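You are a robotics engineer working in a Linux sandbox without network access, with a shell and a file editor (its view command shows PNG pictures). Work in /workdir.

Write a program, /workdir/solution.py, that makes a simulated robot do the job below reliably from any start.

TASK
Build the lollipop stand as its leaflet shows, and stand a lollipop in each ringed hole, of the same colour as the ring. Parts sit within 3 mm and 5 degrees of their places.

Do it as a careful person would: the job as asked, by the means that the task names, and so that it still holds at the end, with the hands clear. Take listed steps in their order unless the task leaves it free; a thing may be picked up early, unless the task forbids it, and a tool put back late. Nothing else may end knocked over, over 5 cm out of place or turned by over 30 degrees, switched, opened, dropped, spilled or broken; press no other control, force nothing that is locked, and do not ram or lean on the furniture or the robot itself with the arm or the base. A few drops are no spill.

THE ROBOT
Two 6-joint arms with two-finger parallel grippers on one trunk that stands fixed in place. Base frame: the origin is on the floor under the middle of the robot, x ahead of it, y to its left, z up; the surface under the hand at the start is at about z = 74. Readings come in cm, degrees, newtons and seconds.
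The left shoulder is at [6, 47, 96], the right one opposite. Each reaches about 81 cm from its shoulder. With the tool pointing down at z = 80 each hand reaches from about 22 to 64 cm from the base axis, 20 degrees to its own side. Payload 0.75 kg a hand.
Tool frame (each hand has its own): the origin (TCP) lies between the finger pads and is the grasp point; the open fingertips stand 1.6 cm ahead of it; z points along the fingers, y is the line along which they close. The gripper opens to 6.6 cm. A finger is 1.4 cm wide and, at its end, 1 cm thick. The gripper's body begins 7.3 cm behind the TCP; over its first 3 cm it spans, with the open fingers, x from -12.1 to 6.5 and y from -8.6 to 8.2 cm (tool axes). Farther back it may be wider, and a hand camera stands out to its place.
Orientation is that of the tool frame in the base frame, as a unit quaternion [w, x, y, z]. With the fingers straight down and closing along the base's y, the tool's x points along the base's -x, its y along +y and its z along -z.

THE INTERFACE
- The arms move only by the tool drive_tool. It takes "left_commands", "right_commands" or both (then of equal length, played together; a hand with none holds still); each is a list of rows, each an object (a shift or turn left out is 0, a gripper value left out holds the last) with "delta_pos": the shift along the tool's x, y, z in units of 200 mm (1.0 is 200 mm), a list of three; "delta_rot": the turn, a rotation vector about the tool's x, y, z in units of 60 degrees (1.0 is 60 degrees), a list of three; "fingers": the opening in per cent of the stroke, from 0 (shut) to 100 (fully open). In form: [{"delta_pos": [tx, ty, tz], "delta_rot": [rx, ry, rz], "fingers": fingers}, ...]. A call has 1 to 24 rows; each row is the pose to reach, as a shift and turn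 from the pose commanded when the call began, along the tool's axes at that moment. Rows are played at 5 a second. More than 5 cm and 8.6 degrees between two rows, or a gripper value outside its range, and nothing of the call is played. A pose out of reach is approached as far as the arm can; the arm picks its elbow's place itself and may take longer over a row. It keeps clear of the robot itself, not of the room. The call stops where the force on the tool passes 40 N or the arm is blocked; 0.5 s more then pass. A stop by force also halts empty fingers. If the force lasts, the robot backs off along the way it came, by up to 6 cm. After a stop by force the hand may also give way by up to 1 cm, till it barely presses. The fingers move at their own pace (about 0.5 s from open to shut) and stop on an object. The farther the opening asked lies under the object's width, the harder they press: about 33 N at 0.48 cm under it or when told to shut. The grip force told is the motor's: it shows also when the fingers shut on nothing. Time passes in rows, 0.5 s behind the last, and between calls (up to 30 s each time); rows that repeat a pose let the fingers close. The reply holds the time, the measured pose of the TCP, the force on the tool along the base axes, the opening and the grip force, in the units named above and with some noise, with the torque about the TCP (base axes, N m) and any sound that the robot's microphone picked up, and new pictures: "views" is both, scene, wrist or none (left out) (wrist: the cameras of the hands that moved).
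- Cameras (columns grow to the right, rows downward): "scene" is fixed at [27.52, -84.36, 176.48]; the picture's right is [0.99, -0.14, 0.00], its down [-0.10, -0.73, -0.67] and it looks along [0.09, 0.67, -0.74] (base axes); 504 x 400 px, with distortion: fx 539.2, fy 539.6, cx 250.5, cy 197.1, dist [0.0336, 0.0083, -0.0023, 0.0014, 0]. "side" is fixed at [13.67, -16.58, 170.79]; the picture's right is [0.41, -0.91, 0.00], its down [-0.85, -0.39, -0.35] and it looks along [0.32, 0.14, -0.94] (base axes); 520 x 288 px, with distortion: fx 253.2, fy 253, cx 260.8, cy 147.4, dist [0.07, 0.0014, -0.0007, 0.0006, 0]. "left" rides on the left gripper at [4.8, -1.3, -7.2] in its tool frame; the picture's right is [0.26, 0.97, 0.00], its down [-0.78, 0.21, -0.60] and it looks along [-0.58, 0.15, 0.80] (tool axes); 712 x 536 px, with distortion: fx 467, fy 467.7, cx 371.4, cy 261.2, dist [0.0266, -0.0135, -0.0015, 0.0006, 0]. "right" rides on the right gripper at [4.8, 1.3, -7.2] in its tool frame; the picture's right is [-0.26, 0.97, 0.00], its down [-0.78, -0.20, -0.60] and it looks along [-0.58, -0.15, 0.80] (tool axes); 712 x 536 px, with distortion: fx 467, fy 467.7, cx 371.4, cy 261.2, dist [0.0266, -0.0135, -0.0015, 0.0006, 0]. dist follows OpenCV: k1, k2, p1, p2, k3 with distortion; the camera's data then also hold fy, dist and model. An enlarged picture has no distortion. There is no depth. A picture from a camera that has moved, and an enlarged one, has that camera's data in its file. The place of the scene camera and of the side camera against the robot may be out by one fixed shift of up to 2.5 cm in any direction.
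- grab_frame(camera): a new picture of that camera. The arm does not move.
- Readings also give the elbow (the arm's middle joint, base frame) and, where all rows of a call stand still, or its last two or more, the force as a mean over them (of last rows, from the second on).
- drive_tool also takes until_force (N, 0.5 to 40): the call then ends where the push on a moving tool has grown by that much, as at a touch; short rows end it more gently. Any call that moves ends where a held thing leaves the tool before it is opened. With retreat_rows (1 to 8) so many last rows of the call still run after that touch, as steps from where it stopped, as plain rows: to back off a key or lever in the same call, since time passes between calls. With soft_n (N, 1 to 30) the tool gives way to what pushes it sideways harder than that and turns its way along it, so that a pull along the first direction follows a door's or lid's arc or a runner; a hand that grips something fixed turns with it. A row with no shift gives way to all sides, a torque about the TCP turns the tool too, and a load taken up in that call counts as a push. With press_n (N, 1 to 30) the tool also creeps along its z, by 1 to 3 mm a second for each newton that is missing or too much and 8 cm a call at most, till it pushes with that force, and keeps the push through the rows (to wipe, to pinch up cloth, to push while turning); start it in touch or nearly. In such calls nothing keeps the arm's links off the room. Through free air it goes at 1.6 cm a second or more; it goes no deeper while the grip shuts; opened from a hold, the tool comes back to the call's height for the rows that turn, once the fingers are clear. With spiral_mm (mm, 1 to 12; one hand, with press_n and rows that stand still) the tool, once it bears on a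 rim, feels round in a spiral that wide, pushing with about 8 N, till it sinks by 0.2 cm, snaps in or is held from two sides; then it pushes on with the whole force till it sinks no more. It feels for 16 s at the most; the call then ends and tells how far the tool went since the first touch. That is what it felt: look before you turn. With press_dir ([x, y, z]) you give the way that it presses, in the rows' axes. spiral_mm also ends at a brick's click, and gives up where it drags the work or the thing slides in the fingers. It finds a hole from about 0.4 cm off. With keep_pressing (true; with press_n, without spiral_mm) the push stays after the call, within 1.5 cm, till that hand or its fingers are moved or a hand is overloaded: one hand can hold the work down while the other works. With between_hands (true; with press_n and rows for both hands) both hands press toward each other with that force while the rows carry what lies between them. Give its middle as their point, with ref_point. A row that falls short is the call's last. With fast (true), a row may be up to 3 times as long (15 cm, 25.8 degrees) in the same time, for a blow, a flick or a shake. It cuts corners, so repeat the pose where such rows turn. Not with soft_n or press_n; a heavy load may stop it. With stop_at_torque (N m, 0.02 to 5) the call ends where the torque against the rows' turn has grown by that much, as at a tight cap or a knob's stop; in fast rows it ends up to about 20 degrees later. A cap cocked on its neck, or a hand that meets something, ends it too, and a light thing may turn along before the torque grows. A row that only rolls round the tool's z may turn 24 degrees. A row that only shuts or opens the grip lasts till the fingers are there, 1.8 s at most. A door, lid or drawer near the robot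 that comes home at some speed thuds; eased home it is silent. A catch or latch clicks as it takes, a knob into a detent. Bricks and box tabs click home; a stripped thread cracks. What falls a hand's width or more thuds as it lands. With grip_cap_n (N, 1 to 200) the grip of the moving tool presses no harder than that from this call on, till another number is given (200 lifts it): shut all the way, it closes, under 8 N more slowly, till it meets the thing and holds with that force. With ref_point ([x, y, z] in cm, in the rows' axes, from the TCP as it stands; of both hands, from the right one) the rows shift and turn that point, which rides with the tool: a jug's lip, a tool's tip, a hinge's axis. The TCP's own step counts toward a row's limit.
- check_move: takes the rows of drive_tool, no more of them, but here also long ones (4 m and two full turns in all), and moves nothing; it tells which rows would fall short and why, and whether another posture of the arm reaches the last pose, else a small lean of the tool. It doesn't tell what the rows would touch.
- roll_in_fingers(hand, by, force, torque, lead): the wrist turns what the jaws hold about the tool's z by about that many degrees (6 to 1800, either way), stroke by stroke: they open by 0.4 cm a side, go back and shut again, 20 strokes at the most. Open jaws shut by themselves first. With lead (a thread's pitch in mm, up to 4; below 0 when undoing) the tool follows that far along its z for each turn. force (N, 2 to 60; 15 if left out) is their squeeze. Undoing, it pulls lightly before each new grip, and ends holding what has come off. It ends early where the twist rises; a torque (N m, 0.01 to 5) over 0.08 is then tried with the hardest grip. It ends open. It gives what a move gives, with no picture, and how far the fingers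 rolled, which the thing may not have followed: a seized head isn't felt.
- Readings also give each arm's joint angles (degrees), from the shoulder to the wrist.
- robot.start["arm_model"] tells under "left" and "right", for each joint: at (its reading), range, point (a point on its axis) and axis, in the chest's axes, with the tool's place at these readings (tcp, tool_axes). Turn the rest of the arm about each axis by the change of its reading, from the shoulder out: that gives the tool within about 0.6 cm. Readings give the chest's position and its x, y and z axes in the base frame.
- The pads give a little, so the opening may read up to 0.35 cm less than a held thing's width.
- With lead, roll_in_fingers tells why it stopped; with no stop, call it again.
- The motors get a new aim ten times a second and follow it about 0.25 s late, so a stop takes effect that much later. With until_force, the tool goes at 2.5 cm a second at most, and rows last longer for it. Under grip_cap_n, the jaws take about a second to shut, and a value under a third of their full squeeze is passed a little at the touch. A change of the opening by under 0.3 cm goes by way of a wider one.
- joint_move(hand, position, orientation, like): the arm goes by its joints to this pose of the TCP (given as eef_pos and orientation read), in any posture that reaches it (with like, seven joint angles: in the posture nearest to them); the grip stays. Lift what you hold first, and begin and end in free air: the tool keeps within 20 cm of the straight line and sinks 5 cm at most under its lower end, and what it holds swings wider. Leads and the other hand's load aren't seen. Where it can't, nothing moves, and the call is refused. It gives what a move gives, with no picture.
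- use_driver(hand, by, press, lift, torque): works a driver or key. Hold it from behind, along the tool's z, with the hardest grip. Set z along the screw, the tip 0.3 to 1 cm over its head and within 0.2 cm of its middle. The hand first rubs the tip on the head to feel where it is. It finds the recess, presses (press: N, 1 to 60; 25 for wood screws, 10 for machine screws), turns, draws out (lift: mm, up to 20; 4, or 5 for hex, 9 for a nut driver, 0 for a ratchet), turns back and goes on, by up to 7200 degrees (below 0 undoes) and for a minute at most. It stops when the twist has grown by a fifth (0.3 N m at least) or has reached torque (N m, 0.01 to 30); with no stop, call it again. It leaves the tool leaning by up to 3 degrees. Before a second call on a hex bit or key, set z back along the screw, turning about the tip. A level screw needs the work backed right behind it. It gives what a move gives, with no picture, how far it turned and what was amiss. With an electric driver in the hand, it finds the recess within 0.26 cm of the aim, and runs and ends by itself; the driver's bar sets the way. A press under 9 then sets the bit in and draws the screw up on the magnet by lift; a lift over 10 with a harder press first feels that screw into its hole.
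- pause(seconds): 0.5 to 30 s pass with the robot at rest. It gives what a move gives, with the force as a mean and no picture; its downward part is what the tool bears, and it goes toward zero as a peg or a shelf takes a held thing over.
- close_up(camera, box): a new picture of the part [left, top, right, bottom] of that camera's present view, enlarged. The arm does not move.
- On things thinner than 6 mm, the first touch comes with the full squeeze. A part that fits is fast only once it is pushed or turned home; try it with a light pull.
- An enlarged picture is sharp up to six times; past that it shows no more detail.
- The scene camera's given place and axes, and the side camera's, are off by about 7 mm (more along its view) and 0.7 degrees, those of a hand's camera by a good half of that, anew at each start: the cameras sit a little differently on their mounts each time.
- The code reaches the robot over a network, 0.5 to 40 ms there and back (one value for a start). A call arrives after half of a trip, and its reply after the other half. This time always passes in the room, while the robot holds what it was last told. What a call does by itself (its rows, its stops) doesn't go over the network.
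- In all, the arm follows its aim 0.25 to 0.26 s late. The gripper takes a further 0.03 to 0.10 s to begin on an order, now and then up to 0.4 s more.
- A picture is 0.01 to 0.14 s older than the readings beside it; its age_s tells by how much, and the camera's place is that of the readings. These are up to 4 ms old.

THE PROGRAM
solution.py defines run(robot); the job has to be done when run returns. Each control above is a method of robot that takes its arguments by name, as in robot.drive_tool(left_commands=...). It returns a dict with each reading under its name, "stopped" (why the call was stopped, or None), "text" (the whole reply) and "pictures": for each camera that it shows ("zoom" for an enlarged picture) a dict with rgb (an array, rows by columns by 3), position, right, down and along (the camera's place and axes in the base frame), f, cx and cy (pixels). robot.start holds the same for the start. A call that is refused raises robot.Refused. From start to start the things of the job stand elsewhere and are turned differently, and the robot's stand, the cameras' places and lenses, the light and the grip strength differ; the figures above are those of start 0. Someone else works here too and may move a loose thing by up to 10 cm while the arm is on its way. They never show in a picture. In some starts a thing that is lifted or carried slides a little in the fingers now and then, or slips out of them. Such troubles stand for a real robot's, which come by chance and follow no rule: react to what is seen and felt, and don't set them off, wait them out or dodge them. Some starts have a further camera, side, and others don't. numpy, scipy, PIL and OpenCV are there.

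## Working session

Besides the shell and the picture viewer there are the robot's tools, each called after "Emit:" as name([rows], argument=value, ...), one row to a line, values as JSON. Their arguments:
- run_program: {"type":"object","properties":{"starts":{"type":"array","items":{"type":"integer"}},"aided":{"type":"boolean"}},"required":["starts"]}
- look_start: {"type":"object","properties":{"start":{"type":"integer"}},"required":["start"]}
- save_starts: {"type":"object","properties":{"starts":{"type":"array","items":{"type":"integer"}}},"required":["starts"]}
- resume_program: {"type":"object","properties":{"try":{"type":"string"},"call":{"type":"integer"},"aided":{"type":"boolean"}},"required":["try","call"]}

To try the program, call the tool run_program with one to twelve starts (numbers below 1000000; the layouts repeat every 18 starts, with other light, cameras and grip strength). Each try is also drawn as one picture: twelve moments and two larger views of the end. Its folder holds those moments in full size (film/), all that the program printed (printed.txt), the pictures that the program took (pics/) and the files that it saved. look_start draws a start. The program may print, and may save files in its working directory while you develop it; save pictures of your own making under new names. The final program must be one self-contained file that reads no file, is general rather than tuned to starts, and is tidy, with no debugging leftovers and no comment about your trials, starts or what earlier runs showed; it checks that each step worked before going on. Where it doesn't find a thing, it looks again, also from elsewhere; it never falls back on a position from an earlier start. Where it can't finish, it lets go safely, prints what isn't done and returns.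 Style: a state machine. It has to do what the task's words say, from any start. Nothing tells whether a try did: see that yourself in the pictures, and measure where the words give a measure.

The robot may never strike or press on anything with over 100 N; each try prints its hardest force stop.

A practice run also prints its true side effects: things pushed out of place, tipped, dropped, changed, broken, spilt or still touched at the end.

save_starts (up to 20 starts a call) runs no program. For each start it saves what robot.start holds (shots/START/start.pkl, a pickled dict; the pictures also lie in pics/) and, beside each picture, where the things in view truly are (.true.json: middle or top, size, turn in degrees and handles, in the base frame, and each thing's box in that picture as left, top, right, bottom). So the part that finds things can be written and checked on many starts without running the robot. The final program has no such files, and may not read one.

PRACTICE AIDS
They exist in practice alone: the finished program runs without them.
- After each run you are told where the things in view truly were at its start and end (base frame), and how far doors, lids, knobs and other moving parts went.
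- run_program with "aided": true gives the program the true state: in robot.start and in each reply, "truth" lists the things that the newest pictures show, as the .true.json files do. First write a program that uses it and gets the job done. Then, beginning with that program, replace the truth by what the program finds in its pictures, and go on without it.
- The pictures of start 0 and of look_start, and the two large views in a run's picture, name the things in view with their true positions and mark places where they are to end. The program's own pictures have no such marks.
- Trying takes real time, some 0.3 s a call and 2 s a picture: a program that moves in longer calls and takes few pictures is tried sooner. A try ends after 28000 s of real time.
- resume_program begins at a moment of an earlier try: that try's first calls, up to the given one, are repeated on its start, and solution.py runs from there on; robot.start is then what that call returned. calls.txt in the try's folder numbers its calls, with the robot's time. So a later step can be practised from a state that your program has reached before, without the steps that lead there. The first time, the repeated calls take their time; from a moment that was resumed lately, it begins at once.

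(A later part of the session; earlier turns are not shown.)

```bash
cd /workdir; cat src/g_finding.py; cat dev/t72.py; cat dev/t27.py
```

```text
# ---------------------------------------------------------------- finding things

LEAFLET_WIDTH, LEAFLET_LEAN = 42.0, 25.0
HOLDERS = (24.0, 11.2, 2.0), (15.0, 14.0, 2.0)


def patches(view, colour):
    """The convex outline, in pixels, of each patch of a colour."""
    contours = cv2.findContours(view.mask(colour), cv2.RETR_EXTERNAL, cv2.CHAIN_APPROX_SIMPLE)[0]
    return [2.0 * cv2.convexHull(c)[:, 0] for c in contours if cv2.contourArea(c) >= 12]


def find_board(board, view, level):
    """Finds a board by its rings, given the rough height of its top. The camera's pose may be well out."""
    spots = {}
    for colour in board.rings:
        circles = [cv2.minEnclosingCircle(view.on_level(outline, level)[:, :2].astype(np.float32))
                   for outline in patches(view, colour)]
        spots[colour] = [complex(*centre) for centre, radius in circles if 0.7 < radius / RING_RADIUS < 1.4]
    rings = {colour: complex(*xy) for colour, xy in board.rings.items()}
    guesses = {}
    for a, b in itertools.combinations(rings, 2):
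        for p, q in itertools.product(spots[a], spots[b]):
            turn = (q - p) / (rings[b] - rings[a])
            if 0.8 < abs(turn) < 1.25:
                origin = p - turn * rings[a]
                hits = tuple((c, s) for c in rings for s in spots[c] if abs(origin + turn * rings[c] - s) < 1)
                guesses[hits] = pose(rz(np.angle(turn, deg=True)), (origin.real, origin.imag, level))
    for hits in sorted(guesses, key=len, reverse=True)[:3]:
        points = [(*board.rings[colour], 0) for colour, _ in hits]
        pixels = view.project([(spot.real, spot.imag, level) for _, spot in hits])

        def misses(x):
            return np.r_[(view.project(apply(guesses[hits] @ from_twist(x), points)) - pixels).ravel(), x / 2]
        guess = guesses[hits] @ from_twist(least_squares(misses, np.zeros(6)).x)
        fit = fit_outline(board.outline, [view], guess, doubt(5, 2), (20, 12, 6, 3, 2), 1.2)
        if board.is_seen(fit):
            return fit
    return None


def showing(views, point, most=8):
    """The nearest views that have a point in plain view."""
    return sorted((view for view in views if view.shows(point[None])[0]),
                  key=lambda view: norm(view.at[:3, 3] - point))[:most]


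class TableMap:
    """Views laid over a grid of half-centimetre cells that covers the table around the base."""

    def __init__(self, base, views, xs=(-20, 28), ys=(-52, 56)):
        self.views, self.tints = views, {}
        self.frame = base @ shift(xs[0], ys[0], TABLE - base[2, 3])
        x, y = np.meshgrid(np.arange(0, xs[1] - xs[0], 0.5), np.arange(0, ys[1] - ys[0], 0.5))
        self.points = apply(self.frame, np.stack([x, y, 0 * x], -1))
        picture, self.unseen = self.picture(1.5)
        self.level, self.coloured = picture.mean(-1) / np.median(picture.mean(-1)), hue_saturation(picture)[1] > 0.28
        self.holders, self.leaflet = self.find_holders(), self.find_leaflet()

    def place(self, cell, angle, height=0.0):
        return self.frame @ pose(rz(angle), (cell[0] / 2, cell[1] / 2, height))

    def covers(self, points, margin=0.0):
        xy = apply(inv(self.frame), points)[..., :2]
        return np.all((xy > margin) & (xy < np.array(self.points.shape[1::-1]) / 2 - margin), -1)

    def share_of(self, colour, heights):
        """For each cell, how far the views agree that the colour fills these heights above it."""
        total, count = 0, 0
        for height in heights:
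            if height not in self.tints:
                colours, seen = map(np.array, zip(*(view.colours_at(self.points + height * UP) for view in self.views)))
                self.tints[height] = hue_saturation(colours[seen]), seen
            tints, seen = self.tints[height]
            alike = np.zeros(seen.shape, np.float32)
            alike[seen] = likeness(*tints, colour)
            total, count = total + alike.sum(0), count + seen.sum(0)
        return np.float32(total / (count + 0.5 * len(heights)))

    def picture(self, height):
        """The median colour of each cell, and the cells that no view shows."""
        layers = []
        for view in self.views:
            colours, seen = view.colours_at(self.points + height * UP)
            seen &= angle_between(view.at[:3, 3] - self.points, UP) < 52
            layers.append(np.where(seen[..., None], colours, np.nan))
        layers = np.sort(layers, 0)
        picture = np.take_along_axis(layers, np.sum(np.isfinite(layers), 0)[None] // 2, 0)[0]
        return np.where(np.isnan(picture), np.nanmedian(picture, (0, 1)), picture), np.isnan(picture[..., 0])

    def matches(self, shares, length, width, rounding, count):
        """The best places (cell, angle) of an oblong with rounded corners whose shares exceed those around it."""
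        half = math.ceil(math.hypot(length, width)) + 6
        offsets = np.stack(np.meshgrid(*[np.arange(-half, half + 1) / 2] * 2), -1)
        angles = np.arange(0, 180, min(40 / length, 5) if length > 2 * rounding else 180)
        responses = []
        for angle in angles:
            beyond = np.abs(offsets @ rz(angle)[:2, :2]) - np.array([length, width]) / 2 + rounding
            outside = norm(np.maximum(beyond, 0)) - rounding
            inner, outer = outside <= 0, (outside > 0.7 * rounding) & (outside < 0.7 * rounding + 1.5)
            responses.append(cv2.filter2D(shares, -1, inner / inner.sum() - outer / outer.sum(),
                                          borderType=cv2.BORDER_CONSTANT))
        best, turns, found = np.max(responses, 0), np.argmax(responses, 0), []
        for _ in range(count):
            _, value, _, cell = cv2.minMaxLoc(best)
            if value > 0.15:
                found.append((cell, angles[turns[cell[::-1]]]))
            cv2.circle(best, cell, 6, 0, -1)
        return found

    def strokes(self, colour, heights, length, width, count):
        return self.matches(self.share_of(colour, heights), length, width, width / 2, count)

    def find_holders(self):
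        darkness, holders = np.clip((0.8 - self.level) / 0.25, 0, 1 - 0.7 * self.coloured), []
        for size in HOLDERS:
            for cell, angle in self.matches(darkness, *size[:2], 0, 1):
                holders.append(Solid(self.place(cell, angle, size[2] / 2), np.array(size) / 2 + [0.1, 0.1, 0]))
                darkness[holders[-1].distance(self.points) < 1] = 0
        return holders

    def is_over_holder(self, point):
        return any(holder.distance(np.r_[point[:2], TABLE + 1][None])[0] <= 0 for holder in self.holders)

    def clutter(self, known):
        """Solids for what else is on the table, and a flat one for all that is not bare table."""
        apart, off_holders = (clearance(self.points[..., None, :], 0, solids) > 3 for solids in (known, self.holders))
        bulky = Relief(self.frame, smoothed(smoothed((self.unseen | self.coloured) & apart, 1, 4), 9, 6), 4.5)
        sweets = smoothed((self.level < 0.4) & apart & off_holders, 6, 6)
        trays = [block(self.place((x, y), 0), (-2.5, depth / 2 + 2.5), (-1.5, width / 2 + 1.5), (0, 6))
                 for x, y, depth, width, _ in cv2.connectedComponentsWithStats(np.uint8(sweets))[2][1:] if x > 0]
        marked = Relief(self.frame, (self.unseen | smoothed((self.level < 0.7) | self.coloured, 5, 1)) & apart, 0)
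        return [*self.holders, *trays, bulky, self.leaflet], marked

    def find_leaflet(self):
        """The leaning leaflet, found by the foot and sides of its creamy paper; else a wall across the back."""
        picture, _ = self.picture(0.2)
        warmth = np.float32((picture[..., 0] - picture[..., 2]) / picture.mean(-1))
        sideways, backward = (np.clip((np.roll(warmth, -2, k) - np.roll(warmth, 2, k)) / 0.04, -1, 1) for k in (0, 1))
        cells, first = round(LEAFLET_WIDTH), round(0.6 * warmth.shape[1])
        side = np.roll(cv2.blur(sideways, (12, 3)), -8, 1)
        scores = cv2.blur(backward, (3, 2 * cells)) + 0.15 * (np.roll(side, cells, 0) - np.roll(side, -cells, 0))
        _, best, _, (column, row) = cv2.minMaxLoc(scores[:, first:-14])
        if best < 0.5:
            return block(self.place((first + 8, 0), 0), (0, 60), (-50, 150), (0, 27))
        foot, half = self.place((first + column - 1, row), 0), LEAFLET_WIDTH / 2 + 0.5
        return block(foot @ pose(ry(LEAFLET_LEAN)), (0, 30), (-half, half), (0, 31))


def disc(diameter):
    return cv2.getStructuringElement(cv2.MORPH_ELLIPSE, (round(2 * diameter) | 1,) * 2)


def smoothed(mask, hole, speck):
    """A table mask without the holes and the specks of up to these widths."""
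    closed = cv2.morphologyEx(np.uint8(mask), cv2.MORPH_CLOSE, disc(hole))
    return cv2.morphologyEx(closed, cv2.MORPH_OPEN, disc(speck)) > 0


def has_holder_risen(before, after, centre):
    """Whether a holder covers more of the table around a point in the later view."""
    x, y = np.meshgrid(*[np.arange(-15, 15, 0.5)] * 2)
    points = np.stack([centre[0] + x, centre[1] + y, np.full(x.shape, TABLE + HOLDERS[0][2])], -1)
    (old, was_seen), (new, is_seen) = before.colours_at(points), after.colours_at(points)
    return smoothed(was_seen & is_seen & (new.max(-1) < 0.7 * old.min(-1)), 0, 1).sum() > 60


def find_fallen(part, table, middles, centre):
    """Fits to a flat part that may lie aslant, with its centre near each of some level poses."""
    tilts = pose(rx([0, 15, -15, 0, 0]) @ ry([0, 0, 0, 15, -15]))
    for middle in middles:
        views, guess = showing(table.views, middle[:3, 3], 5), middle @ inv(centre)
        for start in middle @ tilts @ inv(centre) if views else ():
            yield fit_outline(part.outline, views, guess, doubt(15, 2, centre), (30, 24, 16, 12, 8, 5, 3), start=start)


def find_shelf(shelf, table):
    """Finds the shelf by its rings or, if it lies face down, as a light oblong with two holes."""
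    depth, length, height = shelf.size
    fits = list(filter(None, (find_board(shelf, view, TABLE + height) for view in table.views)))
    if not fits:
        lightness = np.clip((table.level - 0.9) / 0.4, 0, 1) * ~table.coloured
        middles = [table.place(cell, angle - 90, height) for cell, angle in table.matches(lightness, length, depth, 0, 5)]
        fits = filter(shelf.is_seen, find_fallen(shelf, table, middles, pose(ry(180), -height * UP)))
    return max(fits, key=Fit.matched, default=NOT_FOUND)


def find_sign(sign, table):
    """Finds the sign standing upright or, failing that, lying down."""
    def standing():
        for cell, angle in table.strokes('print', (3.5, 5, 6.5, 11.8), 2 * sign.half_width, 1.2, 14):
            guess = table.place(cell, angle - 90, 2.3)
            views = showing(table.views, apply(guess, (0, 0, 7)), 8)
            if views:
                yield fit_outline(sign.outline, views, guess, doubt((0.5, 2, 5), (0.7, 1, 0.3)), (20, 12, 8, 5, 3))

    def lying():
        for height in (0.3, 2.5):
            shares = smoothed(table.share_of('print', (height,)) > 0.5, 6, 4)
            middles = [table.place(cell, angle + turn, height) for turn in (90, -90)
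                       for cell, angle in table.matches(np.float32(shares), 2 * sign.half_width, sign.height, 0, 2)]
            yield from find_fallen(sign, table, middles, pose(ry(-90), sign.height / 2 * UP))

    for fits in standing(), lying():
        fits = [fit for fit in fits if sign.is_seen(fit) and fit.share('top', 'side', 'foot') > 0.6]
        if fits:
            return max(fits, key=Fit.matched)
    return NOT_FOUND


def find_post(post, table, is_free):
    """Finds a post that stands in a hole or lies on the table."""
    guesses = [table.place(cell, 0, 2.2 + post.half) for cell, _ in table.strokes('wood', (4, 6, 8), 2, 2, 6)]
    guesses += [table.place(cell, angle, height) @ pose(ry(90))
                for height in (1, 3.3) for cell, angle in table.strokes('wood', (height,), 8, 2, 3)]
    fits = []
    for guess in guesses:
        views = showing(table.views, guess[:3, 3], 6)
        if views and is_free(guess[:3, 3]):
            turn = (1, 1, 0.01) if guess[2, 2] > 0.9 else (8, 3, 0.01)
            fits.append(fit_outline(post.outline, views, guess, doubt(turn, 0.7), (16, 10, 6, 4, 3)))
    return max(filter(post.is_seen, fits), key=Fit.share, default=NOT_FOUND)


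def resting_stick(lollipop, views, head):
    """The likeliest direction of the stick of a lollipop at rest, and the evidence for it."""
    lowest = math.degrees(math.asin(min((head[2] - TABLE - lollipop.stick_radius) / lollipop.length, 1)))
    azimuth, dip = grid(np.arange(0, 360, 2.5), np.arange(lowest, -7, -3))
    directions = (rz(azimuth) @ ry(dip))[..., 0]
    neck, stick = lollipop.stick_evidence(views, head, directions, 0.42)
    evidence = stick * (0.3 + neck) + 0.2 * (dip == lowest) + 0.3 * (dip == 90)
    return directions[np.argmax(evidence)], evidence.max()


def find_lollipop(lollipop, table, is_free):
    """Finds a lollipop at rest by its round head, at any height where one may lie or stand, and by its stick."""
    tried, best = [], (0, NOT_FOUND)
    for height in (1.35, 3.6, 8.1, 12.7, 17.4):
        for cell, _ in table.strokes(lollipop.colour, (height,), 2.4, 2.4, 8 if height < 10 else 3):
            guess = table.place(cell, 0, height)
            views = showing(table.views, guess[:3, 3], 6)
            if not views or not is_free(guess[:3, 3]):
                continue
            fit = fit_outline(lollipop.head_outline, views, guess, doubt(0.01, (0.7, 0.7, 1)), (16, 10, 6, 4, 3))
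            head = fit.pose[:3, 3].copy()
            rise = head[2] - TABLE - lollipop.resting[2, 3]
            is_seen = lollipop.is_seen(fit, 0.3 if rise > 5 and table.is_over_holder(head) else 0.45)
            if not is_seen or not is_free(head) or rise < -1 or any(norm(head - p) < 0.7 for p in tried):
                continue
            tried.append(fit.pose[:3, 3])
            head[2] -= rise * (rise < 0.6)
            direction, evidence = resting_stick(lollipop, views, head)
            score = fit.share() * evidence * min(len(views), 3) ** 0.5 * (0.6 if height > 10 else 1)
            dev_print('      ?', lollipop.colour, head, direction, '%.2f %.2f' % (fit.share(), evidence), len(views))
            if evidence > 0.4 and score > best[0]:
                guess = pose(rz(heading(direction)) @ ry(-angle_between(direction, -UP)), head)
                spreads = ((3, 0.5, 0.01), (0.05, 0.3, 0.3)) if rise < 0.6 else ((2, 2, 0.01), 0.3)
                best = score, fit_outline(lollipop.outline, views, guess, doubt(*spreads), (4, 3, 2))
    return best[1]


def calibrate(arms, sightings, base):
    """Fits the arms' errors and the base's pose to its poses in the cameras; returns it and each view's misfit."""
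    count = len(ERROR_SPREAD)
    groups = []
    for arm in arms:
        own = [(view, fit) for view, fit in sightings if view.arm == arm.name]
        spreads = [np.linalg.inv(fit.information) + np.diag([0.15] * 3 + [0.03] * 3) ** 2 for _, fit in own]
        groups.append((np.array([view.joints for view, _ in own]).reshape(-1, 6),
                       np.array([fit.pose for _, fit in own]).reshape(-1, 4, 4),
                       np.array([np.linalg.inv(np.linalg.cholesky(s)) for s in spreads]).reshape(-1, 6, 6)))

    def placed(x):
        return base @ pose(rz(x[-1]), x[-4:-1])

    def misfits(x):
        rows = []
        for i, (arm, (q, seen, weights)) in enumerate(zip(arms, groups)):
            arm.calibrate(x[i * count:(i + 1) * count] * ERROR_SPREAD)
            if len(q):
                twists = to_twist(inv(arm.chain.tool(q) @ arm.camera @ seen) @ placed(x))
                rows.append((weights @ twists[..., None])[..., 0])
        return np.vstack(rows)

    def residuals(x):
        misses = misfits(x).ravel()
        return np.r_[misses / (1 + (misses / 3) ** 2) ** 0.25, x[:-4], (placed(x)[2, 3] - TABLE - Base.size[2]) / 0.3]

    x = least_squares(residuals, np.r_[np.concatenate([arm.errors / ERROR_SPREAD for arm in arms]), [0] * 4]).x
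    return placed(x), np.sqrt(np.mean(misfits(x) ** 2, 1))
from t60 import *
ims=[]
for a in sys.argv[1:]:
    run,c0,c1,name=a.split(':'); c0,c1=int(c0),int(c1)
    j=state(run,c1,'find_parts'); b=j.bench; V=[open_view(d) for d in run_views(run) if c0<d['call']<=c1]
    t=TableMap(b.base.pose,V); p=getattr(b,name); t0=time.time()
    f=(find_shelf if name=='shelf' else find_sign)(p,t); print(a,len(V),'%.1fs'%(time.time()-t0),None if f.pose is None else (f.pose[:3,3],f.pose[:3,0],f.pose[:3,2]),{str(k):v[1:] for k,v in f.counts.items()})
    ims.append(show(t,[]))
    if f.pose is not None:
        v=showing(V,apply(f.pose,(0,0,3*(name=='sign'))),1)[0]; ims.append(draw(v,p.outline,f.pose))
mont(ims,'/workdir/v/m.png',2,600)
from devlib import *
import zlib,io
class U(pickle.Unpickler):
    def persistent_load(s,p): return globals()[p[1]] if p[0]=='class' else None
def state(run,call,name=None):
    S=[s for s in pickle.load(open(f'/workdir/runs/{run}/states.pkl','rb')) if s[0]==call and name in (None,s[1])][0]
    return U(io.BytesIO(zlib.decompress(S[2]))).load()[0]
if __name__=='__main__':
  for call in (164,193):
    j=state('017_start8',call); m=j.move; a=m.arm; w=j.other(a)
    c,r=a.spheres(a.read,load=NO_LOAD); print(call,a.name,a.read,w.read,'tool',a.tool[:3,3],a.tool[:3,2],a.tool[:3,1],'w',w.tool[:3,3],w.tool[:3,2])
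    g=w.solid().distance(c)-r; print(' watcher',g.min(),np.argmin(g),c[np.argmin(g)])
    for p in j.bench.parts:
        if p.pose is not None:
            g=np.min([s.distance(c)-r for s in p.solids()],0)
            if g.min()<3: print(' ',p.name,g.min().round(2),hand_spheres(a.gap)[np.argmin(g)] if np.argmin(g)<len(hand_spheres(1)) else 'link')
```

```bash
cd /workdir; cat src/f_arm.py
```

```text
# ---------------------------------------------------------------- an arm

APPROACH, LIFT = 5.0, 4.0
NO_LOAD = np.zeros((0, 4))
# joint travel that surely gets a joint through its friction, and how far a moving joint trails its command
JOINT_SLACK = np.array([0.8, 1.4, 1.2, 1.0, 0.9, 1.0])
JOINT_TRAIL = np.array([0.22, 0.5, 0.5, 0.25, 0.35, 0.45])
# how far each joint gives way, in degrees for a newton metre, and the weights it bears at elbow, wrist and tool
JOINT_GIVE = np.array([1.0, 0.25, 0.25, 1.0, 1.2, 2.0])
WEIGHTS = np.array([6.6, 5.1, 1.7])
# how far the joints' zeros, the arm's mounting and the camera's mounting may be out
ERROR_SPREAD = np.r_[[3.0] * 6, 0.4, 0.4, 0.01, [0.4] * 3, [0.4] * 3, [0.4] * 3]


class Setback(Exception):
    """A step did not work."""


class Arm:
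    """One arm with its gripper and camera. Joint angles are as read; poses are the calibrated, true ones."""

    def __init__(self, robot, name):
        start = robot.start
        self.robot, self.name, self.other = robot, name, None
        self.side = 1 if name == 'left' else -1
        self.geometry = start['arm_model'][name], np.array(start['chest position'])
        self.nominal = Chain(*self.geometry)
        self.take(start)
        self.command, self.in_step = self.read, False
        self.told_camera = inv(self.nominal.tool(self.read)) @ told_pose(self.picture)
        self.calibrate(np.zeros(len(ERROR_SPREAD)))
        self.gains = white_balance(self.picture['rgb'])
        self.lens = View(self.picture, np.eye(4), self.gains, self.camera, FULL_GAP)
        self.trail, self.lead, self.sense = np.zeros((2, 6)), np.zeros(6), np.ones(6)
        self.load = NO_LOAD

    def calibrate(self, errors):
        self.errors = errors
        self.chain = Chain(*self.geometry, errors[:12])
        self.camera = from_twist(errors[12:]) @ self.told_camera

    def take(self, reply):
        w, x, y, z = reply[self.name + '_orientation']
        told = pose(Rotation.from_quat([x, y, z, w]).as_matrix(), reply[self.name + '_eef_pos'])
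        self.read = self.nominal.joints(told)
        self.gap, self.posture = reply[self.name + '_finger_gap'], reply[self.name + '_joint angles']
        self.force = np.array(reply[self.name + '_wrist_force'])
        self.picture = reply['pictures'].get(self.name) if reply.get('pictures') else None

    @property
    def tool(self):
        return self.chain.tool(self.read)

    def view(self):
        if self.picture is None:
            self.picture = self.robot.grab_frame(camera=self.name)['pictures'][self.name]
        view = View(self.picture, self.tool @ self.camera, self.gains, self.camera, self.gap)
        view.arm, view.joints, self.picture = self.name, self.read, None
        return view

    # -- what it can reach

    def strain(self, q):
        """How awkward a posture is: 0 at ease, infinite beyond what the arm does well."""
        room = np.minimum(q - self.chain.low, self.chain.high - q).min(-1)
        elbow, wrist = q[..., 2] - self.chain.bend, q[..., 4]
        margins = np.stack([(room - 2) / 18, (elbow - 20) / 35, (wrist - 12) / 20, (108 - wrist) / 15], -1)
        strain = np.sum(np.maximum(1 - margins, 0) ** 2, -1)
        return np.where(np.all(margins > 0, -1), strain, np.inf)

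    def spheres(self, q, gap=None, load=None):
        """Centres and radii of spheres that fill the arm and what it holds."""
        elbow, wrist, T = self.chain.links(q)
        hand = np.vstack([hand_spheres(self.gap if gap is None else gap), self.load if load is None else load])
        links = [wrist + t * (elbow - wrist) for t in (0.15, 0.3, 0.45, 0.6, 0.8, 1.0)]
        links += [elbow + t * (self.chain.shoulder - elbow) for t in (0.2, 0.4, 0.6)]
        centres = np.concatenate([apply(T, hand[:, :3]), np.stack(links, -2)], -2)
        return centres, np.r_[hand[:, 3], [4.5] * len(links)]

    def solid(self, q=None):
        """The arm as an obstacle to the other one."""
        return Cloud(*self.spheres(self.read if q is None else q))

    def rate(self, poses, solids, gap=None, load=None):
        """Joint angles, strain and clearance for tool poses."""
        q = self.chain.joints(poses)
        strain = self.strain(q)
        room = np.full(strain.shape, -np.inf)
        within = np.isfinite(strain)
        if within.any():
            room[within] = clearance(*self.spheres(q[within], gap, load), solids)
        return q, strain, room

    def access(self, poses, solids, gap, least=0.1):
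        """The cost of using tool poses, coming along the fingers and going straight up; infinite where it can't."""
        costs = np.zeros(poses.shape[:-2])
        for weight, back, up in ((1, 0, 0), (0.3, APPROACH, 0), (0.3, 0, LIFT), (0.1, APPROACH / 2, 0)):
            left = np.isfinite(costs)
            _, strain, room = self.rate(shift(z=up) @ poses[left] @ shift(z=-back), solids, gap, NO_LOAD)
            costs[left] += weight * np.where(room > least, strain + 2 * np.clip(1 - room, 0, 1) ** 2, np.inf)
        return costs

    def cheapest(self, poses, costs, solids, gap):
        """The least sum of the given cost and that of access, and the index of the pose that has it."""
        bounds = (costs + self.strain(self.chain.joints(poses))).ravel()
        order, best = np.argsort(bounds), (np.inf, 0)
        for first in range(0, min(len(order), 6000), 150):
            batch = order[first:first + 150]
            if not bounds[batch[0]] < best[0]:
                break
            sums = costs.ravel()[batch] + self.access(poses.reshape(-1, 4, 4)[batch], solids, gap)
            best = min(best, (sums.min(), batch[np.argmin(sums)]))
        return best[0], np.unravel_index(best[1], costs.shape)

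    # -- moving

    def order_for(self, q):
        """The tool pose to command so that the joints, sagging under the arm's weight, come to rest at q."""
        elbow, wrist, T = self.nominal.links(q[..., None, :] + 0.01 * np.eye(7, 6))
        energy = np.stack([elbow[..., 2], wrist[..., 2], T[..., 2, 3]], -1) @ WEIGHTS / 100
        return self.nominal.tool(q + JOINT_GIVE * (energy[..., :6] - energy[..., 6:]) / math.radians(0.01))

    def divide(self, path, step=4.2, turn=7.5):
        """The joint path after its first point, cut into pieces short enough for a row."""
        pieces = []
        for a, b in zip(path, path[1:]):
            count = 1
            while True:
                T = self.nominal.tool(np.linspace(a, b, count + 1))
                twists = to_twist(inv(T[:-1]) @ T[1:])
                excess = max(norm(twists[:, :3]).max() / turn, norm(twists[:, 3:]).max() / step,
                             np.abs(b - a).max() / count / 12)
                if excess <= 1:
                    break
                count = math.ceil(count * excess)
            pieces.extend(np.linspace(a, b, count + 1)[1:])
        return np.array(pieces)

    def play(self, path, gap=None, look=False):
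        """Commands the joints along a path; a stop on the way is a setback."""
        steps = self.divide([self.command, *path])
        for first in range(0, len(steps), 24):
            part = steps[first:first + 24]
            twists = to_twist(inv(self.order_for(self.command)) @ self.order_for(part))
            rows = [{'delta_pos': (x[3:] / 20).tolist(), 'delta_rot': (x[:3] / 60).tolist()} for x in twists]
            if gap is not None:
                rows[0]['fingers'] = float(np.clip(100 * gap / FULL_GAP, 0, 100))
            views = 'wrist' if look and first + 24 >= len(steps) else 'none'
            reply = self.call(self.robot.drive_tool, **{self.name + '_commands': rows}, views=views)
            stopped = reply['stopped'] or (np.abs(part[-1] - self.read).max() > 12 and 'it fell short')
            self.command = part[-1]
            if stopped or 'out of reach' in reply['text']:
                self.command, self.in_step = self.read, False
            if stopped:
                raise Setback(f'the {self.name} arm stopped ({stopped})')

    def call(self, control, **arguments):
        try:
            reply = control(**arguments)
        except self.robot.Refused as refusal:
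            raise Setback(f'a move of the {self.name} arm was refused ({refusal})') from None
        self.take(reply)
        self.other.take(reply)
        return reply

    def set_gap(self, gap):
        self.play([self.command] * 2, gap)

    def get_in_step(self):
        """At first and after a stop the commanded pose is uncertain; a joint move sets it anew."""
        T = self.order_for(self.read)
        x, y, z, w = Rotation.from_matrix(T[:3, :3]).as_quat()
        self.command = self.read
        self.call(self.robot.joint_move, hand=self.name, position=T[:3, 3].tolist(), orientation=[w, x, y, z],
                  like=list(self.posture))
        self.in_step = True

    def route(self, goal, solids, gap):
        """A joint path to the goal that keeps clear of the solids, lifting the hand on the way where needed."""
        def tightness(path):
            """By how much a path lacks the room that is wished for; infinite if it would touch something."""
            q = np.vstack([path[0], self.divide(path, 2.0, 6.0)])
            centres, radii = self.spheres(q, gap)
            room = clearance(centres, radii, solids)
            way = np.r_[0, np.cumsum(norm(np.diff(centres[:, 0], axis=0)))]
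            wished = np.minimum(np.minimum(room[0] + 0.15 * way, room[-1] + 0.15 * (way[-1] - way)) - 0.4, 2.5)
            within = np.all((q[1:] > self.chain.low + 1) & (q[1:] < self.chain.high - 1)) and q[1:, 4].min() > 8
            return np.max(wished - room) if within and np.all(room > np.minimum(wished, 0.3)) else np.inf

        def lifted(q, height):
            raised = self.chain.joints(shift(z=height) @ self.chain.tool(q))
            near = np.isfinite(self.strain(raised)) and np.abs(raised - q).max() < 60
            return raised if near else q + height * np.array([0, -1.3, 0.4, 0, 0, 0])

        def paths():
            yield [goal]
            for a, b in sorted(itertools.product((0, 4, 9, 16, 25), repeat=2), key=sum)[1:]:
                yield [lifted(self.command, a), lifted(goal, b), goal]
            for _ in range(150):
                a, b = lifted(self.command, chance.uniform(0, 20)), lifted(goal, chance.uniform(0, 20))
                yield [a, (a + b) / 2 + chance.normal([0, -20, 10, 0, 0, 0], [15, 12, 15, 20, 10, 30]), b, goal]

        chance, tried = np.random.default_rng(0), []
        for path in paths():
            tried.append((tightness([self.command, *path]), path))
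            if tried[-1][0] <= 0:
                break
        lack, path = min(tried, key=lambda entry: entry[0])
        if not np.isfinite(lack):
            raise Setback(f'the {self.name} arm has no clear way')
        return path

    def travel(self, goal, solids, gap=None, look=False):
        """Goes to a posture through free air, easing off at the end."""
        steps = self.divide([self.command, *self.route(goal, solids, max(self.gap, gap or 0))])
        last = steps[-1] - (steps[-2] if len(steps) > 1 else self.command)
        self.play([*steps[:-1], *(steps[-1] - last * share for share in (0.35, 0.1, 0))], gap, look)
        if not self.in_step:
            self.get_in_step()
            self.play([goal] * 2, look=look)

    def joints(self, T):
        q = self.chain.joints(T)
        if not np.all((q > self.chain.low + 1) & (q < self.chain.high - 1)) or q[..., 4].min() < 6:
            raise Setback(f'a pose is out of the reach of the {self.name} arm')
        return q

    def slide(self, T, look=False):
        """Moves the tool along a straight line; the joints' friction is allowed for, but nothing is corrected."""
        count = max(2, math.ceil(norm(T[:3, 3] - self.tool[:3, 3])))
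        q = self.joints(np.array([blend(self.tool, T, t) for t in np.linspace(0, 1, count + 1)]))
        if np.abs(np.diff(q, axis=0)).max() > 40:
            raise Setback(f'the wrist of the {self.name} arm would flip')
        lead = JOINT_TRAIL * np.clip((q[-1] - q[0]) / 0.5, -1, 1)
        self.play([*(q[1:] + lead), q[-1] + lead], look=look)

    def arrive(self, T, back, learn=0.7, look=False):
        """Comes onto a pose from a little way back with every joint in motion, and learns how they trail.

        Returns whether it is in free air there; if not, it stops pressing on what it touches.
        """
        goal = self.joints(T)
        way = self.joints(pose(p=back) @ T) - goal
        self.sense = np.where(np.abs(way) > 0.2, np.sign(way), self.sense)
        side = (self.sense > 0).astype(int), np.arange(6)
        self.lead = self.trail[side] - self.sense * JOINT_TRAIL
        shares = np.array([(1, 1), (1, 1), (1, 1), (0.9, 0.5), (0.6, 0.2), (0.3, 0.07), (0.1, 0.02), (0, 0)])
        self.play(goal + self.lead + shares @ [way, self.sense * JOINT_SLACK], look=look)
        is_free, miss = norm(self.force) < 12, norm(self.tool[:3, 3] - T[:3, 3])
        if not is_free:
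            self.play([self.read] * 2, look=look)
        if miss > 1.2:
            raise Setback(f'something holds up the {self.name} hand')
        step = learn * is_free * np.clip(goal - self.read, -0.7, 0.7)
        self.trail[side] = np.clip(self.trail[side] + step, -1.5, 1.5)
        return is_free

    def glide(self, T):
        """Goes on slowly from an arrival to a pose nearby."""
        way = self.joints(T) - self.read
        trail = np.where(way > 0, self.trail[0], self.trail[1]) + JOINT_TRAIL * np.sign(way)
        lead = self.lead + np.minimum(np.abs(way) / 0.3, 1) * (trail - self.lead)
        self.play(self.read + lead + way * np.linspace(0, 1, 10)[:, None])

    def bear(self, T, forces, point):
        """Goes on from an arrival to a pose, and there bears on a point with one force after another."""
        goal = self.joints(T)
        moved = apply(self.chain.tool(goal + 0.01 * np.eye(6)) @ inv(T), [point])[:, 0] - point
        torques = np.asarray(forces, float) @ moved.T / math.radians(0.01) / 100
        self.play(goal + self.lead + JOINT_GIVE * torques)

    def pictures(self, poses, points):
        """For each tool pose and point, whether it is in the picture beside the open fingers."""
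        return self.lens.sample(self.lens.pixels(apply(inv(poses @ self.camera), points)))[1]

    def share_shown(self, poses, points, solids):
        """For each tool pose, the share of the points that its picture would show past the solids."""
        return np.mean(is_in_sight((poses @ self.camera)[:, :3, 3], points, solids) & self.pictures(poses, points), 1)

    def viewpoints(self, target, distance, leans, rolls=(0, 180)):
        """Tool poses from which the camera looks at the target."""
        ahead = heading(target - self.chain.shoulder)
        R = tool_axes(*grid(ahead + np.arange(-75, 76, 15), leans, rolls))
        sight = self.camera[:3, :3] @ unit([0, -0.12, 1])
        return pose(R, target - R @ (self.camera[:3, 3] + distance * sight))
```

```bash
cd /workdir; cat src/c_solids.py; sed -n 1,140p src/d_vision.py; cat dev/t60.py | head -30; cat dev/devlib.py
```

```text
# ---------------------------------------------------------------- keeping clear

@dataclass
class Solid:
    """A box with rounded edges: all points within `radius` of the box of these half sizes."""
    frame: np.ndarray
    half: tuple
    radius: float = 0.0

    def distance(self, points):
        return norm(np.maximum(np.abs(apply(inv(self.frame), points)) - self.half, 0)) - self.radius


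@dataclass
class Cloud:
    """A solid made of spheres."""
    centres: np.ndarray
    radii: np.ndarray

    def distance(self, points):
        return np.min(cdist(points, self.centres) - self.radii, 1)


class Relief:
    """The marked half-centimetre cells of a level grid, raised to a height."""

    def __init__(self, frame, mask, height):
        self.frame, self.height = frame, height
        self.gaps = np.clip(cv2.distanceTransform(np.uint8(~mask), cv2.DIST_L2, 5) / 2 - 0.25, 0, 50)

    def distance(self, points):
        x, y, z = np.moveaxis(apply(inv(self.frame), points), -1, 0)
        row, column = (np.clip(np.rint(2 * v), 0, n - 1).astype(int) for v, n in zip((y, x), self.gaps.shape))
        return np.hypot(self.gaps[row, column], np.maximum(z - self.height, 0))


def block(frame, xs, ys, zs, radius=0.0):
    low, high = np.array([xs, ys, zs], float).T
    return Solid(frame @ pose(p=(low + high) / 2), (high - low) / 2, radius)


def clearance(centres, radii, solids):
    """The least gap between sets of spheres (..., n, 3) and the solids."""
    points = centres.reshape(-1, 3)
    gaps = np.full(len(points), 50.0)
    for first, solid in itertools.product(range(0, len(points), 8000), solids):
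        batch = slice(first, first + 8000)
        gaps[batch] = np.minimum(gaps[batch], solid.distance(points[batch]))
    return np.min(gaps.reshape(centres.shape[:-1]) - radii, -1)


def is_in_sight(eyes, points, solids):
    """For each eye and point, whether the line of sight is free of the solids."""
    ways = unit(eyes[:, None] - points)[:, :, None]
    distances = np.geomspace(0.7, 18, 16)
    return clearance(points[:, None] + ways * distances[:, None], 0.08 * distances, solids) > 0


def hand_spheres(gap):
    """Spheres (x, y, z, radius) that fill a gripper in its tool frame."""
    finger = ((1.1, 0.25, 0.5), (0.3, 0.6, 0.55), (-0.7, 0.8, 0.7), (-1.9, 1.05, 0.9), (-3.3, 1.35, 1.15),
              (-5.0, 1.75, 1.35), (-6.6, 1.75, 1.35))
    pairs = list(itertools.product((-1, 1), repeat=2))
    spheres = [(sx * x, sy * (gap / 2 + r), z, r) for z, x, r in finger for sx, sy in pairs]
    spheres += [(sx * 1.5, sy * y, -8.8, 2.7) for y in (1.2, 3.6, 5.4, 7.0) for sx, sy in pairs]
    spheres += [(x, y, z, 2.9) for x, z in ((-10.3, -10.6), (-8.0, -11.5), (-5.5, -12.0)) for y in (-1.3, 1.3)]
    spheres += [(x, y, z, 1.6) for x, z in ((5.8, -8.2), (4.2, -9.0)) for y in (-1.4, 1.4)]
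    spheres += [(-1.2, 0, -13, 4.6), (0, 0, -17, 4), (0, 0, -21, 4)]
    return np.array(spheres)


# ---------------------------------------------------------------- pictures

# hue, hue tolerance, and least and most saturation of each colour
TINTS = {
    'red': (-2, 15, 0.36, 2), 'orange': (25, 13, 0.44, 2), 'yellow': (49, 14, 0.36, 2),
    'green': (120, 40, 0.18, 2), 'blue': (210, 24, 0.28, 2), 'purple': (263, 26, 0.24, 2),
    'pink': (-28, 18, 0.16, 2), 'brown': (18, 14, 0.22, 0.48), 'wood': (28, 16, 0.22, 0.62),
    'print': (22, 32, 0.40, 2),
}


def hue_saturation(rgb):
    a = rgb[..., 0] - (rgb[..., 1] + rgb[..., 2]) / 2
    b = (rgb[..., 1] - rgb[..., 2]) * 0.866
    return np.degrees(np.arctan2(b, a)), np.hypot(a, b) / (rgb.max(-1) + 12)


def likeness(hue, saturation, colour):
    """How much pixels look like a colour, from 0 to 1."""
    middle, tolerance, least, most = TINTS[colour]
    by_hue = np.clip(2.5 - 2 * np.abs(wrap(hue - middle)) / tolerance, 0, 1)
    return by_hue * np.clip(0.5 + np.minimum(1.5 * (saturation / least - 1), 8 * (most - saturation)), 0, 1)


def white_balance(rgb):
    """Channel gains that turn the bright, nearly colourless parts of a picture grey."""
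    pixels = np.asarray(rgb, np.float32)[::4, ::4].reshape(-1, 3)
    level = pixels.mean(1)
    pixels = pixels[(level > 0.6 * np.percentile(level, 90)) & (pixels.max(1) < 250)]
    gains = np.ones(3, np.float32)
    for limit in (0.3, 0.15, 0.1):
        grey = pixels[hue_saturation(pixels * gains)[1] < limit]
        if len(grey) > 50:
            gains = np.median(grey.mean(1, keepdims=True) / (grey + 1), axis=0).astype(np.float32)
    return gains / gains.mean()


def told_pose(picture):
    axes = np.column_stack([picture['right'], picture['down'], picture['along']])
    return pose(Rotation.from_matrix(axes).as_matrix(), picture['position'])


def finger_corners(side, gap):
    """Corners of one finger's hull in the tool frame."""
    sections = ((1.6, 0.5, 0.15, 0.3), (-3.6, 2.5, 0.5, 2.5), (-4.8, 3.0, 0.5, 2.5))
    return np.array([(sx * half, side * (gap / 2 + y), z)
                     for z, half, *ys in sections for y in ys for sx in (-1, 1)])


class View:
    """A picture with its lens and the camera's pose; a hand's view also knows where its fingers are."""

    def __init__(self, picture, at, gains=None, mount=None, gap=None):
        gains = white_balance(picture['rgb']) if gains is None else gains
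        self.rgb = cv2.GaussianBlur(np.asarray(picture['rgb'], np.float32) * gains, (0, 0), 0.7)
        self.height, self.width = self.rgb.shape[:2]
        self.focal = np.array([picture['f'], picture.get('fy', picture['f'])])
        self.centre = np.array([picture['cx'], picture['cy']])
        self.dist = np.asarray(picture.get('dist', np.zeros(5)), float)
        self.at, self.mount, self.gap = at, mount, gap
        self.arm = self.joints = self.tint = None
        self.clear = np.zeros((self.height, self.width), np.uint8)
        self.clear[3:-3, 3:-3] = 1
        if mount is not None:
            self.hide_fingers([apply(inv(mount), finger_corners(side, gap)) for side in (-1, 1)])

    def hide_fingers(self, hulls):
        """Hides the fingers: where they are expected, and what is as dark and grey as they are nearby."""
        def covered(shifts):
            mask = np.zeros_like(self.clear)
            for corners in hulls:
                pixels = self.pixels(corners[:, None] + shifts).reshape(-1, 2)
                cv2.fillConvexPoly(mask, cv2.convexHull(np.round(pixels).astype(np.int32)), 1)
            return mask > 0

        sure, near = covered(np.zeros(3)), covered(0.4 * np.r_[np.eye(3), -np.eye(3)])
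        channels = cv2.split(self.rgb)
        most, least = np.max(channels, 0), np.min(channels, 0)
        alike = (most < 1.5 * np.median(most[sure]) + 8) & (least > 0.65 * most - 6)
        self.clear[cv2.dilate(np.uint8(sure | near & alike), np.ones((5, 5))) > 0] = 0

    def pixels(self, points):
        """Projects points given in the camera's frame."""
        xy = np.clip(points[..., :2] / np.maximum(points[..., 2:], 0.2), -6, 6)
        x, y = xy[..., 0], xy[..., 1]
        k1, k2, p1, p2, k3 = self.dist
        r2 = np.minimum(x * x + y * y, 1.5)
        radial = 1 + r2 * (k1 + r2 * (k2 + r2 * k3))
        u = x * radial + 2 * p1 * x * y + p2 * (r2 + 2 * x * x)
        v = y * radial + 2 * p2 * x * y + p1 * (r2 + 2 * y * y)
        return np.stack([u, v], -1) * self.focal + self.centre

    def local(self, T):
        return inv(self.at) @ T

    def in_frame(self, frame):
        view = copy.copy(self)
        view.at = inv(frame) @ self.at
        return view

    def project(self, points):
        return self.pixels(apply(inv(self.at), points))

    def rays(self, pixels):
        K = np.array([[self.focal[0], 0, self.centre[0]], [0, self.focal[1], self.centre[1]], [0, 0, 1]])
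        xy = cv2.undistortPoints(np.asarray(pixels, float).reshape(-1, 1, 2), K, self.dist).reshape(-1, 2)
        rays = np.column_stack([xy, np.ones(len(xy))]) @ self.at[:3, :3].T
        return (rays / np.linalg.norm(rays, axis=1, keepdims=True)).reshape(np.shape(pixels)[:-1] + (3,))

    def on_level(self, pixels, z):
        """Where the pixels' rays meet the level plane at height z."""
        rays, eye = self.rays(pixels), self.at[:3, 3]
        return eye + rays * ((z - eye[2]) / np.minimum(rays[..., 2:], -0.02))

    def sample(self, pixels):
        """Colours at the pixels, and whether each is in plain view."""
        shape = pixels.shape[:-1]
        grid = pixels.reshape(shape[0], -1, 2).astype(np.float32)
        colours = cv2.remap(self.rgb, grid, None, cv2.INTER_LINEAR, borderMode=cv2.BORDER_REPLICATE)
        seen = cv2.remap(self.clear, grid, None, cv2.INTER_NEAREST)
        return colours.reshape(shape + (3,)), seen.reshape(shape) > 0

    def colours_at(self, points):
        """Colours of points in the room, and whether each is in plain view."""
        local = apply(inv(self.at), points)
        colours, seen = self.sample(self.pixels(local))
        return colours, seen & (local[..., 2] > 1)

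    def shows(self, points, slant=90):
        return self.colours_at(points)[1] & (angle_between(self.at[:3, 3] - points, UP) < slant)

    def mask(self, colour):
        """The pixels of a colour, in a picture of half the size."""
        if self.tint is None:
            self.tint = hue_saturation(self.rgb[::2, ::2])
        return ((likeness(*self.tint, colour) > 0.5) & (self.clear[::2, ::2] > 0)).astype(np.uint8)


from t27 import *
def table_of(run):
    S=pickle.load(open(f'/workdir/runs/{run}/states.pkl','rb')); c=[s[0] for s in S if s[1]=='choose'][0]
    j=state(run,c,'choose'); V=[open_view(d) for d in run_views(run) if 0<d['call']<=c]
    return j,TableMap(j.base.pose,V),V
def show(t,layers):
    pic,un=t.picture(1.5); im=np.clip(pic/np.median(pic)*170,0,255).astype(np.uint8)[:,:,::-1].copy(); im[un]=(90,0,90)
    im=cv2.resize(im,None,fx=4,fy=4,interpolation=cv2.INTER_NEAREST)
    for m,c in layers:
        cs=cv2.findContours(cv2.resize(np.uint8(m),None,fx=4,fy=4,interpolation=cv2.INTER_NEAREST),cv2.RETR_LIST,cv2.CHAIN_APPROX_NONE)[0]; cv2.drawContours(im,cs,-1,c,1)
    return im.transpose(1,0,2)[::-1,::-1].copy()
if __name__=='__main__':
    ims=[]
    for run in sys.argv[1:]:
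        j,t,V=table_of(run); b=j.bench; b.clutter=[]; cl,marked=t.clutter(b.things())
        ims.append(show(t,[(marked.gaps<=0,(0,255,0)),(cl[-2].gaps<=0,(0,0,255)),(clearance(t.points[...,None,:],0,cl[2:-2])<=0.01,(255,255,0))])); cv2.putText(ims[-1],run,(4,16),0,0.55,(0,255,255),1)
    while len(ims)%2: ims.append(ims[0]*0)
    cv2.imwrite('/workdir/v/m.png',np.vstack([np.hstack(ims[i:i+2]) for i in range(0,len(ims),2)]))
import json, pickle, glob, os, sys, time
for _f in sorted(glob.glob('/workdir/src/*.py')):
    exec(compile(open(_f).read(), _f, 'exec'))
from mont import mont
np.set_printoptions(precision=2,suppress=True,linewidth=200)
def load(f):
    d=json.load(open(f[:-4]+'.json')); d['rgb']=cv2.imread(f)[:,:,::-1].copy(); return d
def rpose(r,h):
    w,x,y,z=r[h+'_orientation']
    return pose(Rotation.from_quat([x,y,z,w]).as_matrix(),r[h+'_eef_pos'])
def bgr(v): return np.clip(v.rgb,0,255).astype(np.uint8)[:,:,::-1].copy()
def ortho(v,T,x0,x1,y0,y1,s,z=0):
    xs=np.arange(x1,x0,-1/s); ys=np.arange(y1,y0,-1/s)
    Y,X=np.meshgrid(ys,xs)
    uv=v.project(apply(T,np.stack([X,Y,np.full_like(X,z)],-1))).astype(np.float32)
    return cv2.remap(bgr(v),uv[...,0],uv[...,1],cv2.INTER_CUBIC)
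def draw(v,outline,T,im=None,reach=2,scale=1):
    im=cv2.resize(bgr(v),None,fx=scale,fy=scale,interpolation=cv2.INTER_CUBIC) if im is None else im
    L=inv(v.at)@T
    for e in [e for e in outline(inv(L)[:3,3]) if len(e.points)]:
        px,n,seen,found=seek_edge(v,L,e,reach); uv=v.pixels(apply(L,e.points))
        for p,o,s,f in zip(uv,px,seen,found):
            c=(0,255,0) if f and np.linalg.norm(p-o)<1.2 else (0,0,255) if s else (255,0,0)
            if np.abs(p).max()<3000: cv2.circle(im,tuple(np.round(((p+.5)*scale-.5)*8).astype(int)),8,c,-1,cv2.LINE_AA,3)
    return im
def last_run(): return sorted(glob.glob('/workdir/runs/*'))[-1]
def shot(s): return pickle.load(open(f'/workdir/shots/{s}/start.pkl','rb'))
def truth(s):
    T={}
    for f in glob.glob(f'/workdir/shots/{s}/pics/*.true.json'):
        for t in json.load(open(f))['things']: T[(t['name'],tuple(t['centre']))]=t
    return list(T.values())
def run_views(run):
    run=f'/workdir/runs/{run}'; out=[]
    files={c:sorted(glob.glob(f'{run}/pics/*_{c}.png'),key=lambda f:int(os.path.basename(f).split('_')[0])) for c in ('left','right','scene','side')}
    for d in pickle.load(open(run+'/views.pkl','rb')):
        d['file']=files[d['id'][0]][d['id'][1]]; out.append(d)
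    return out
def open_view(d):
    v=View(load(d['file']),d['at'],d['gains'],d['mount'],d['gap']); v.arm,v.joints,v.file,v.call=d['arm'],d['joints'],d['file'],d['call']; return v
dev_print = lambda *a: None if a[0].strip()=="?" else print(*a)
```

```bash
cd /workdir/dev; rm -f ../v/m.png; python3 t72.py 047_start8:234:252:sign
```

```text
047_start8:234:252:sign 17 6.9s None {}
```

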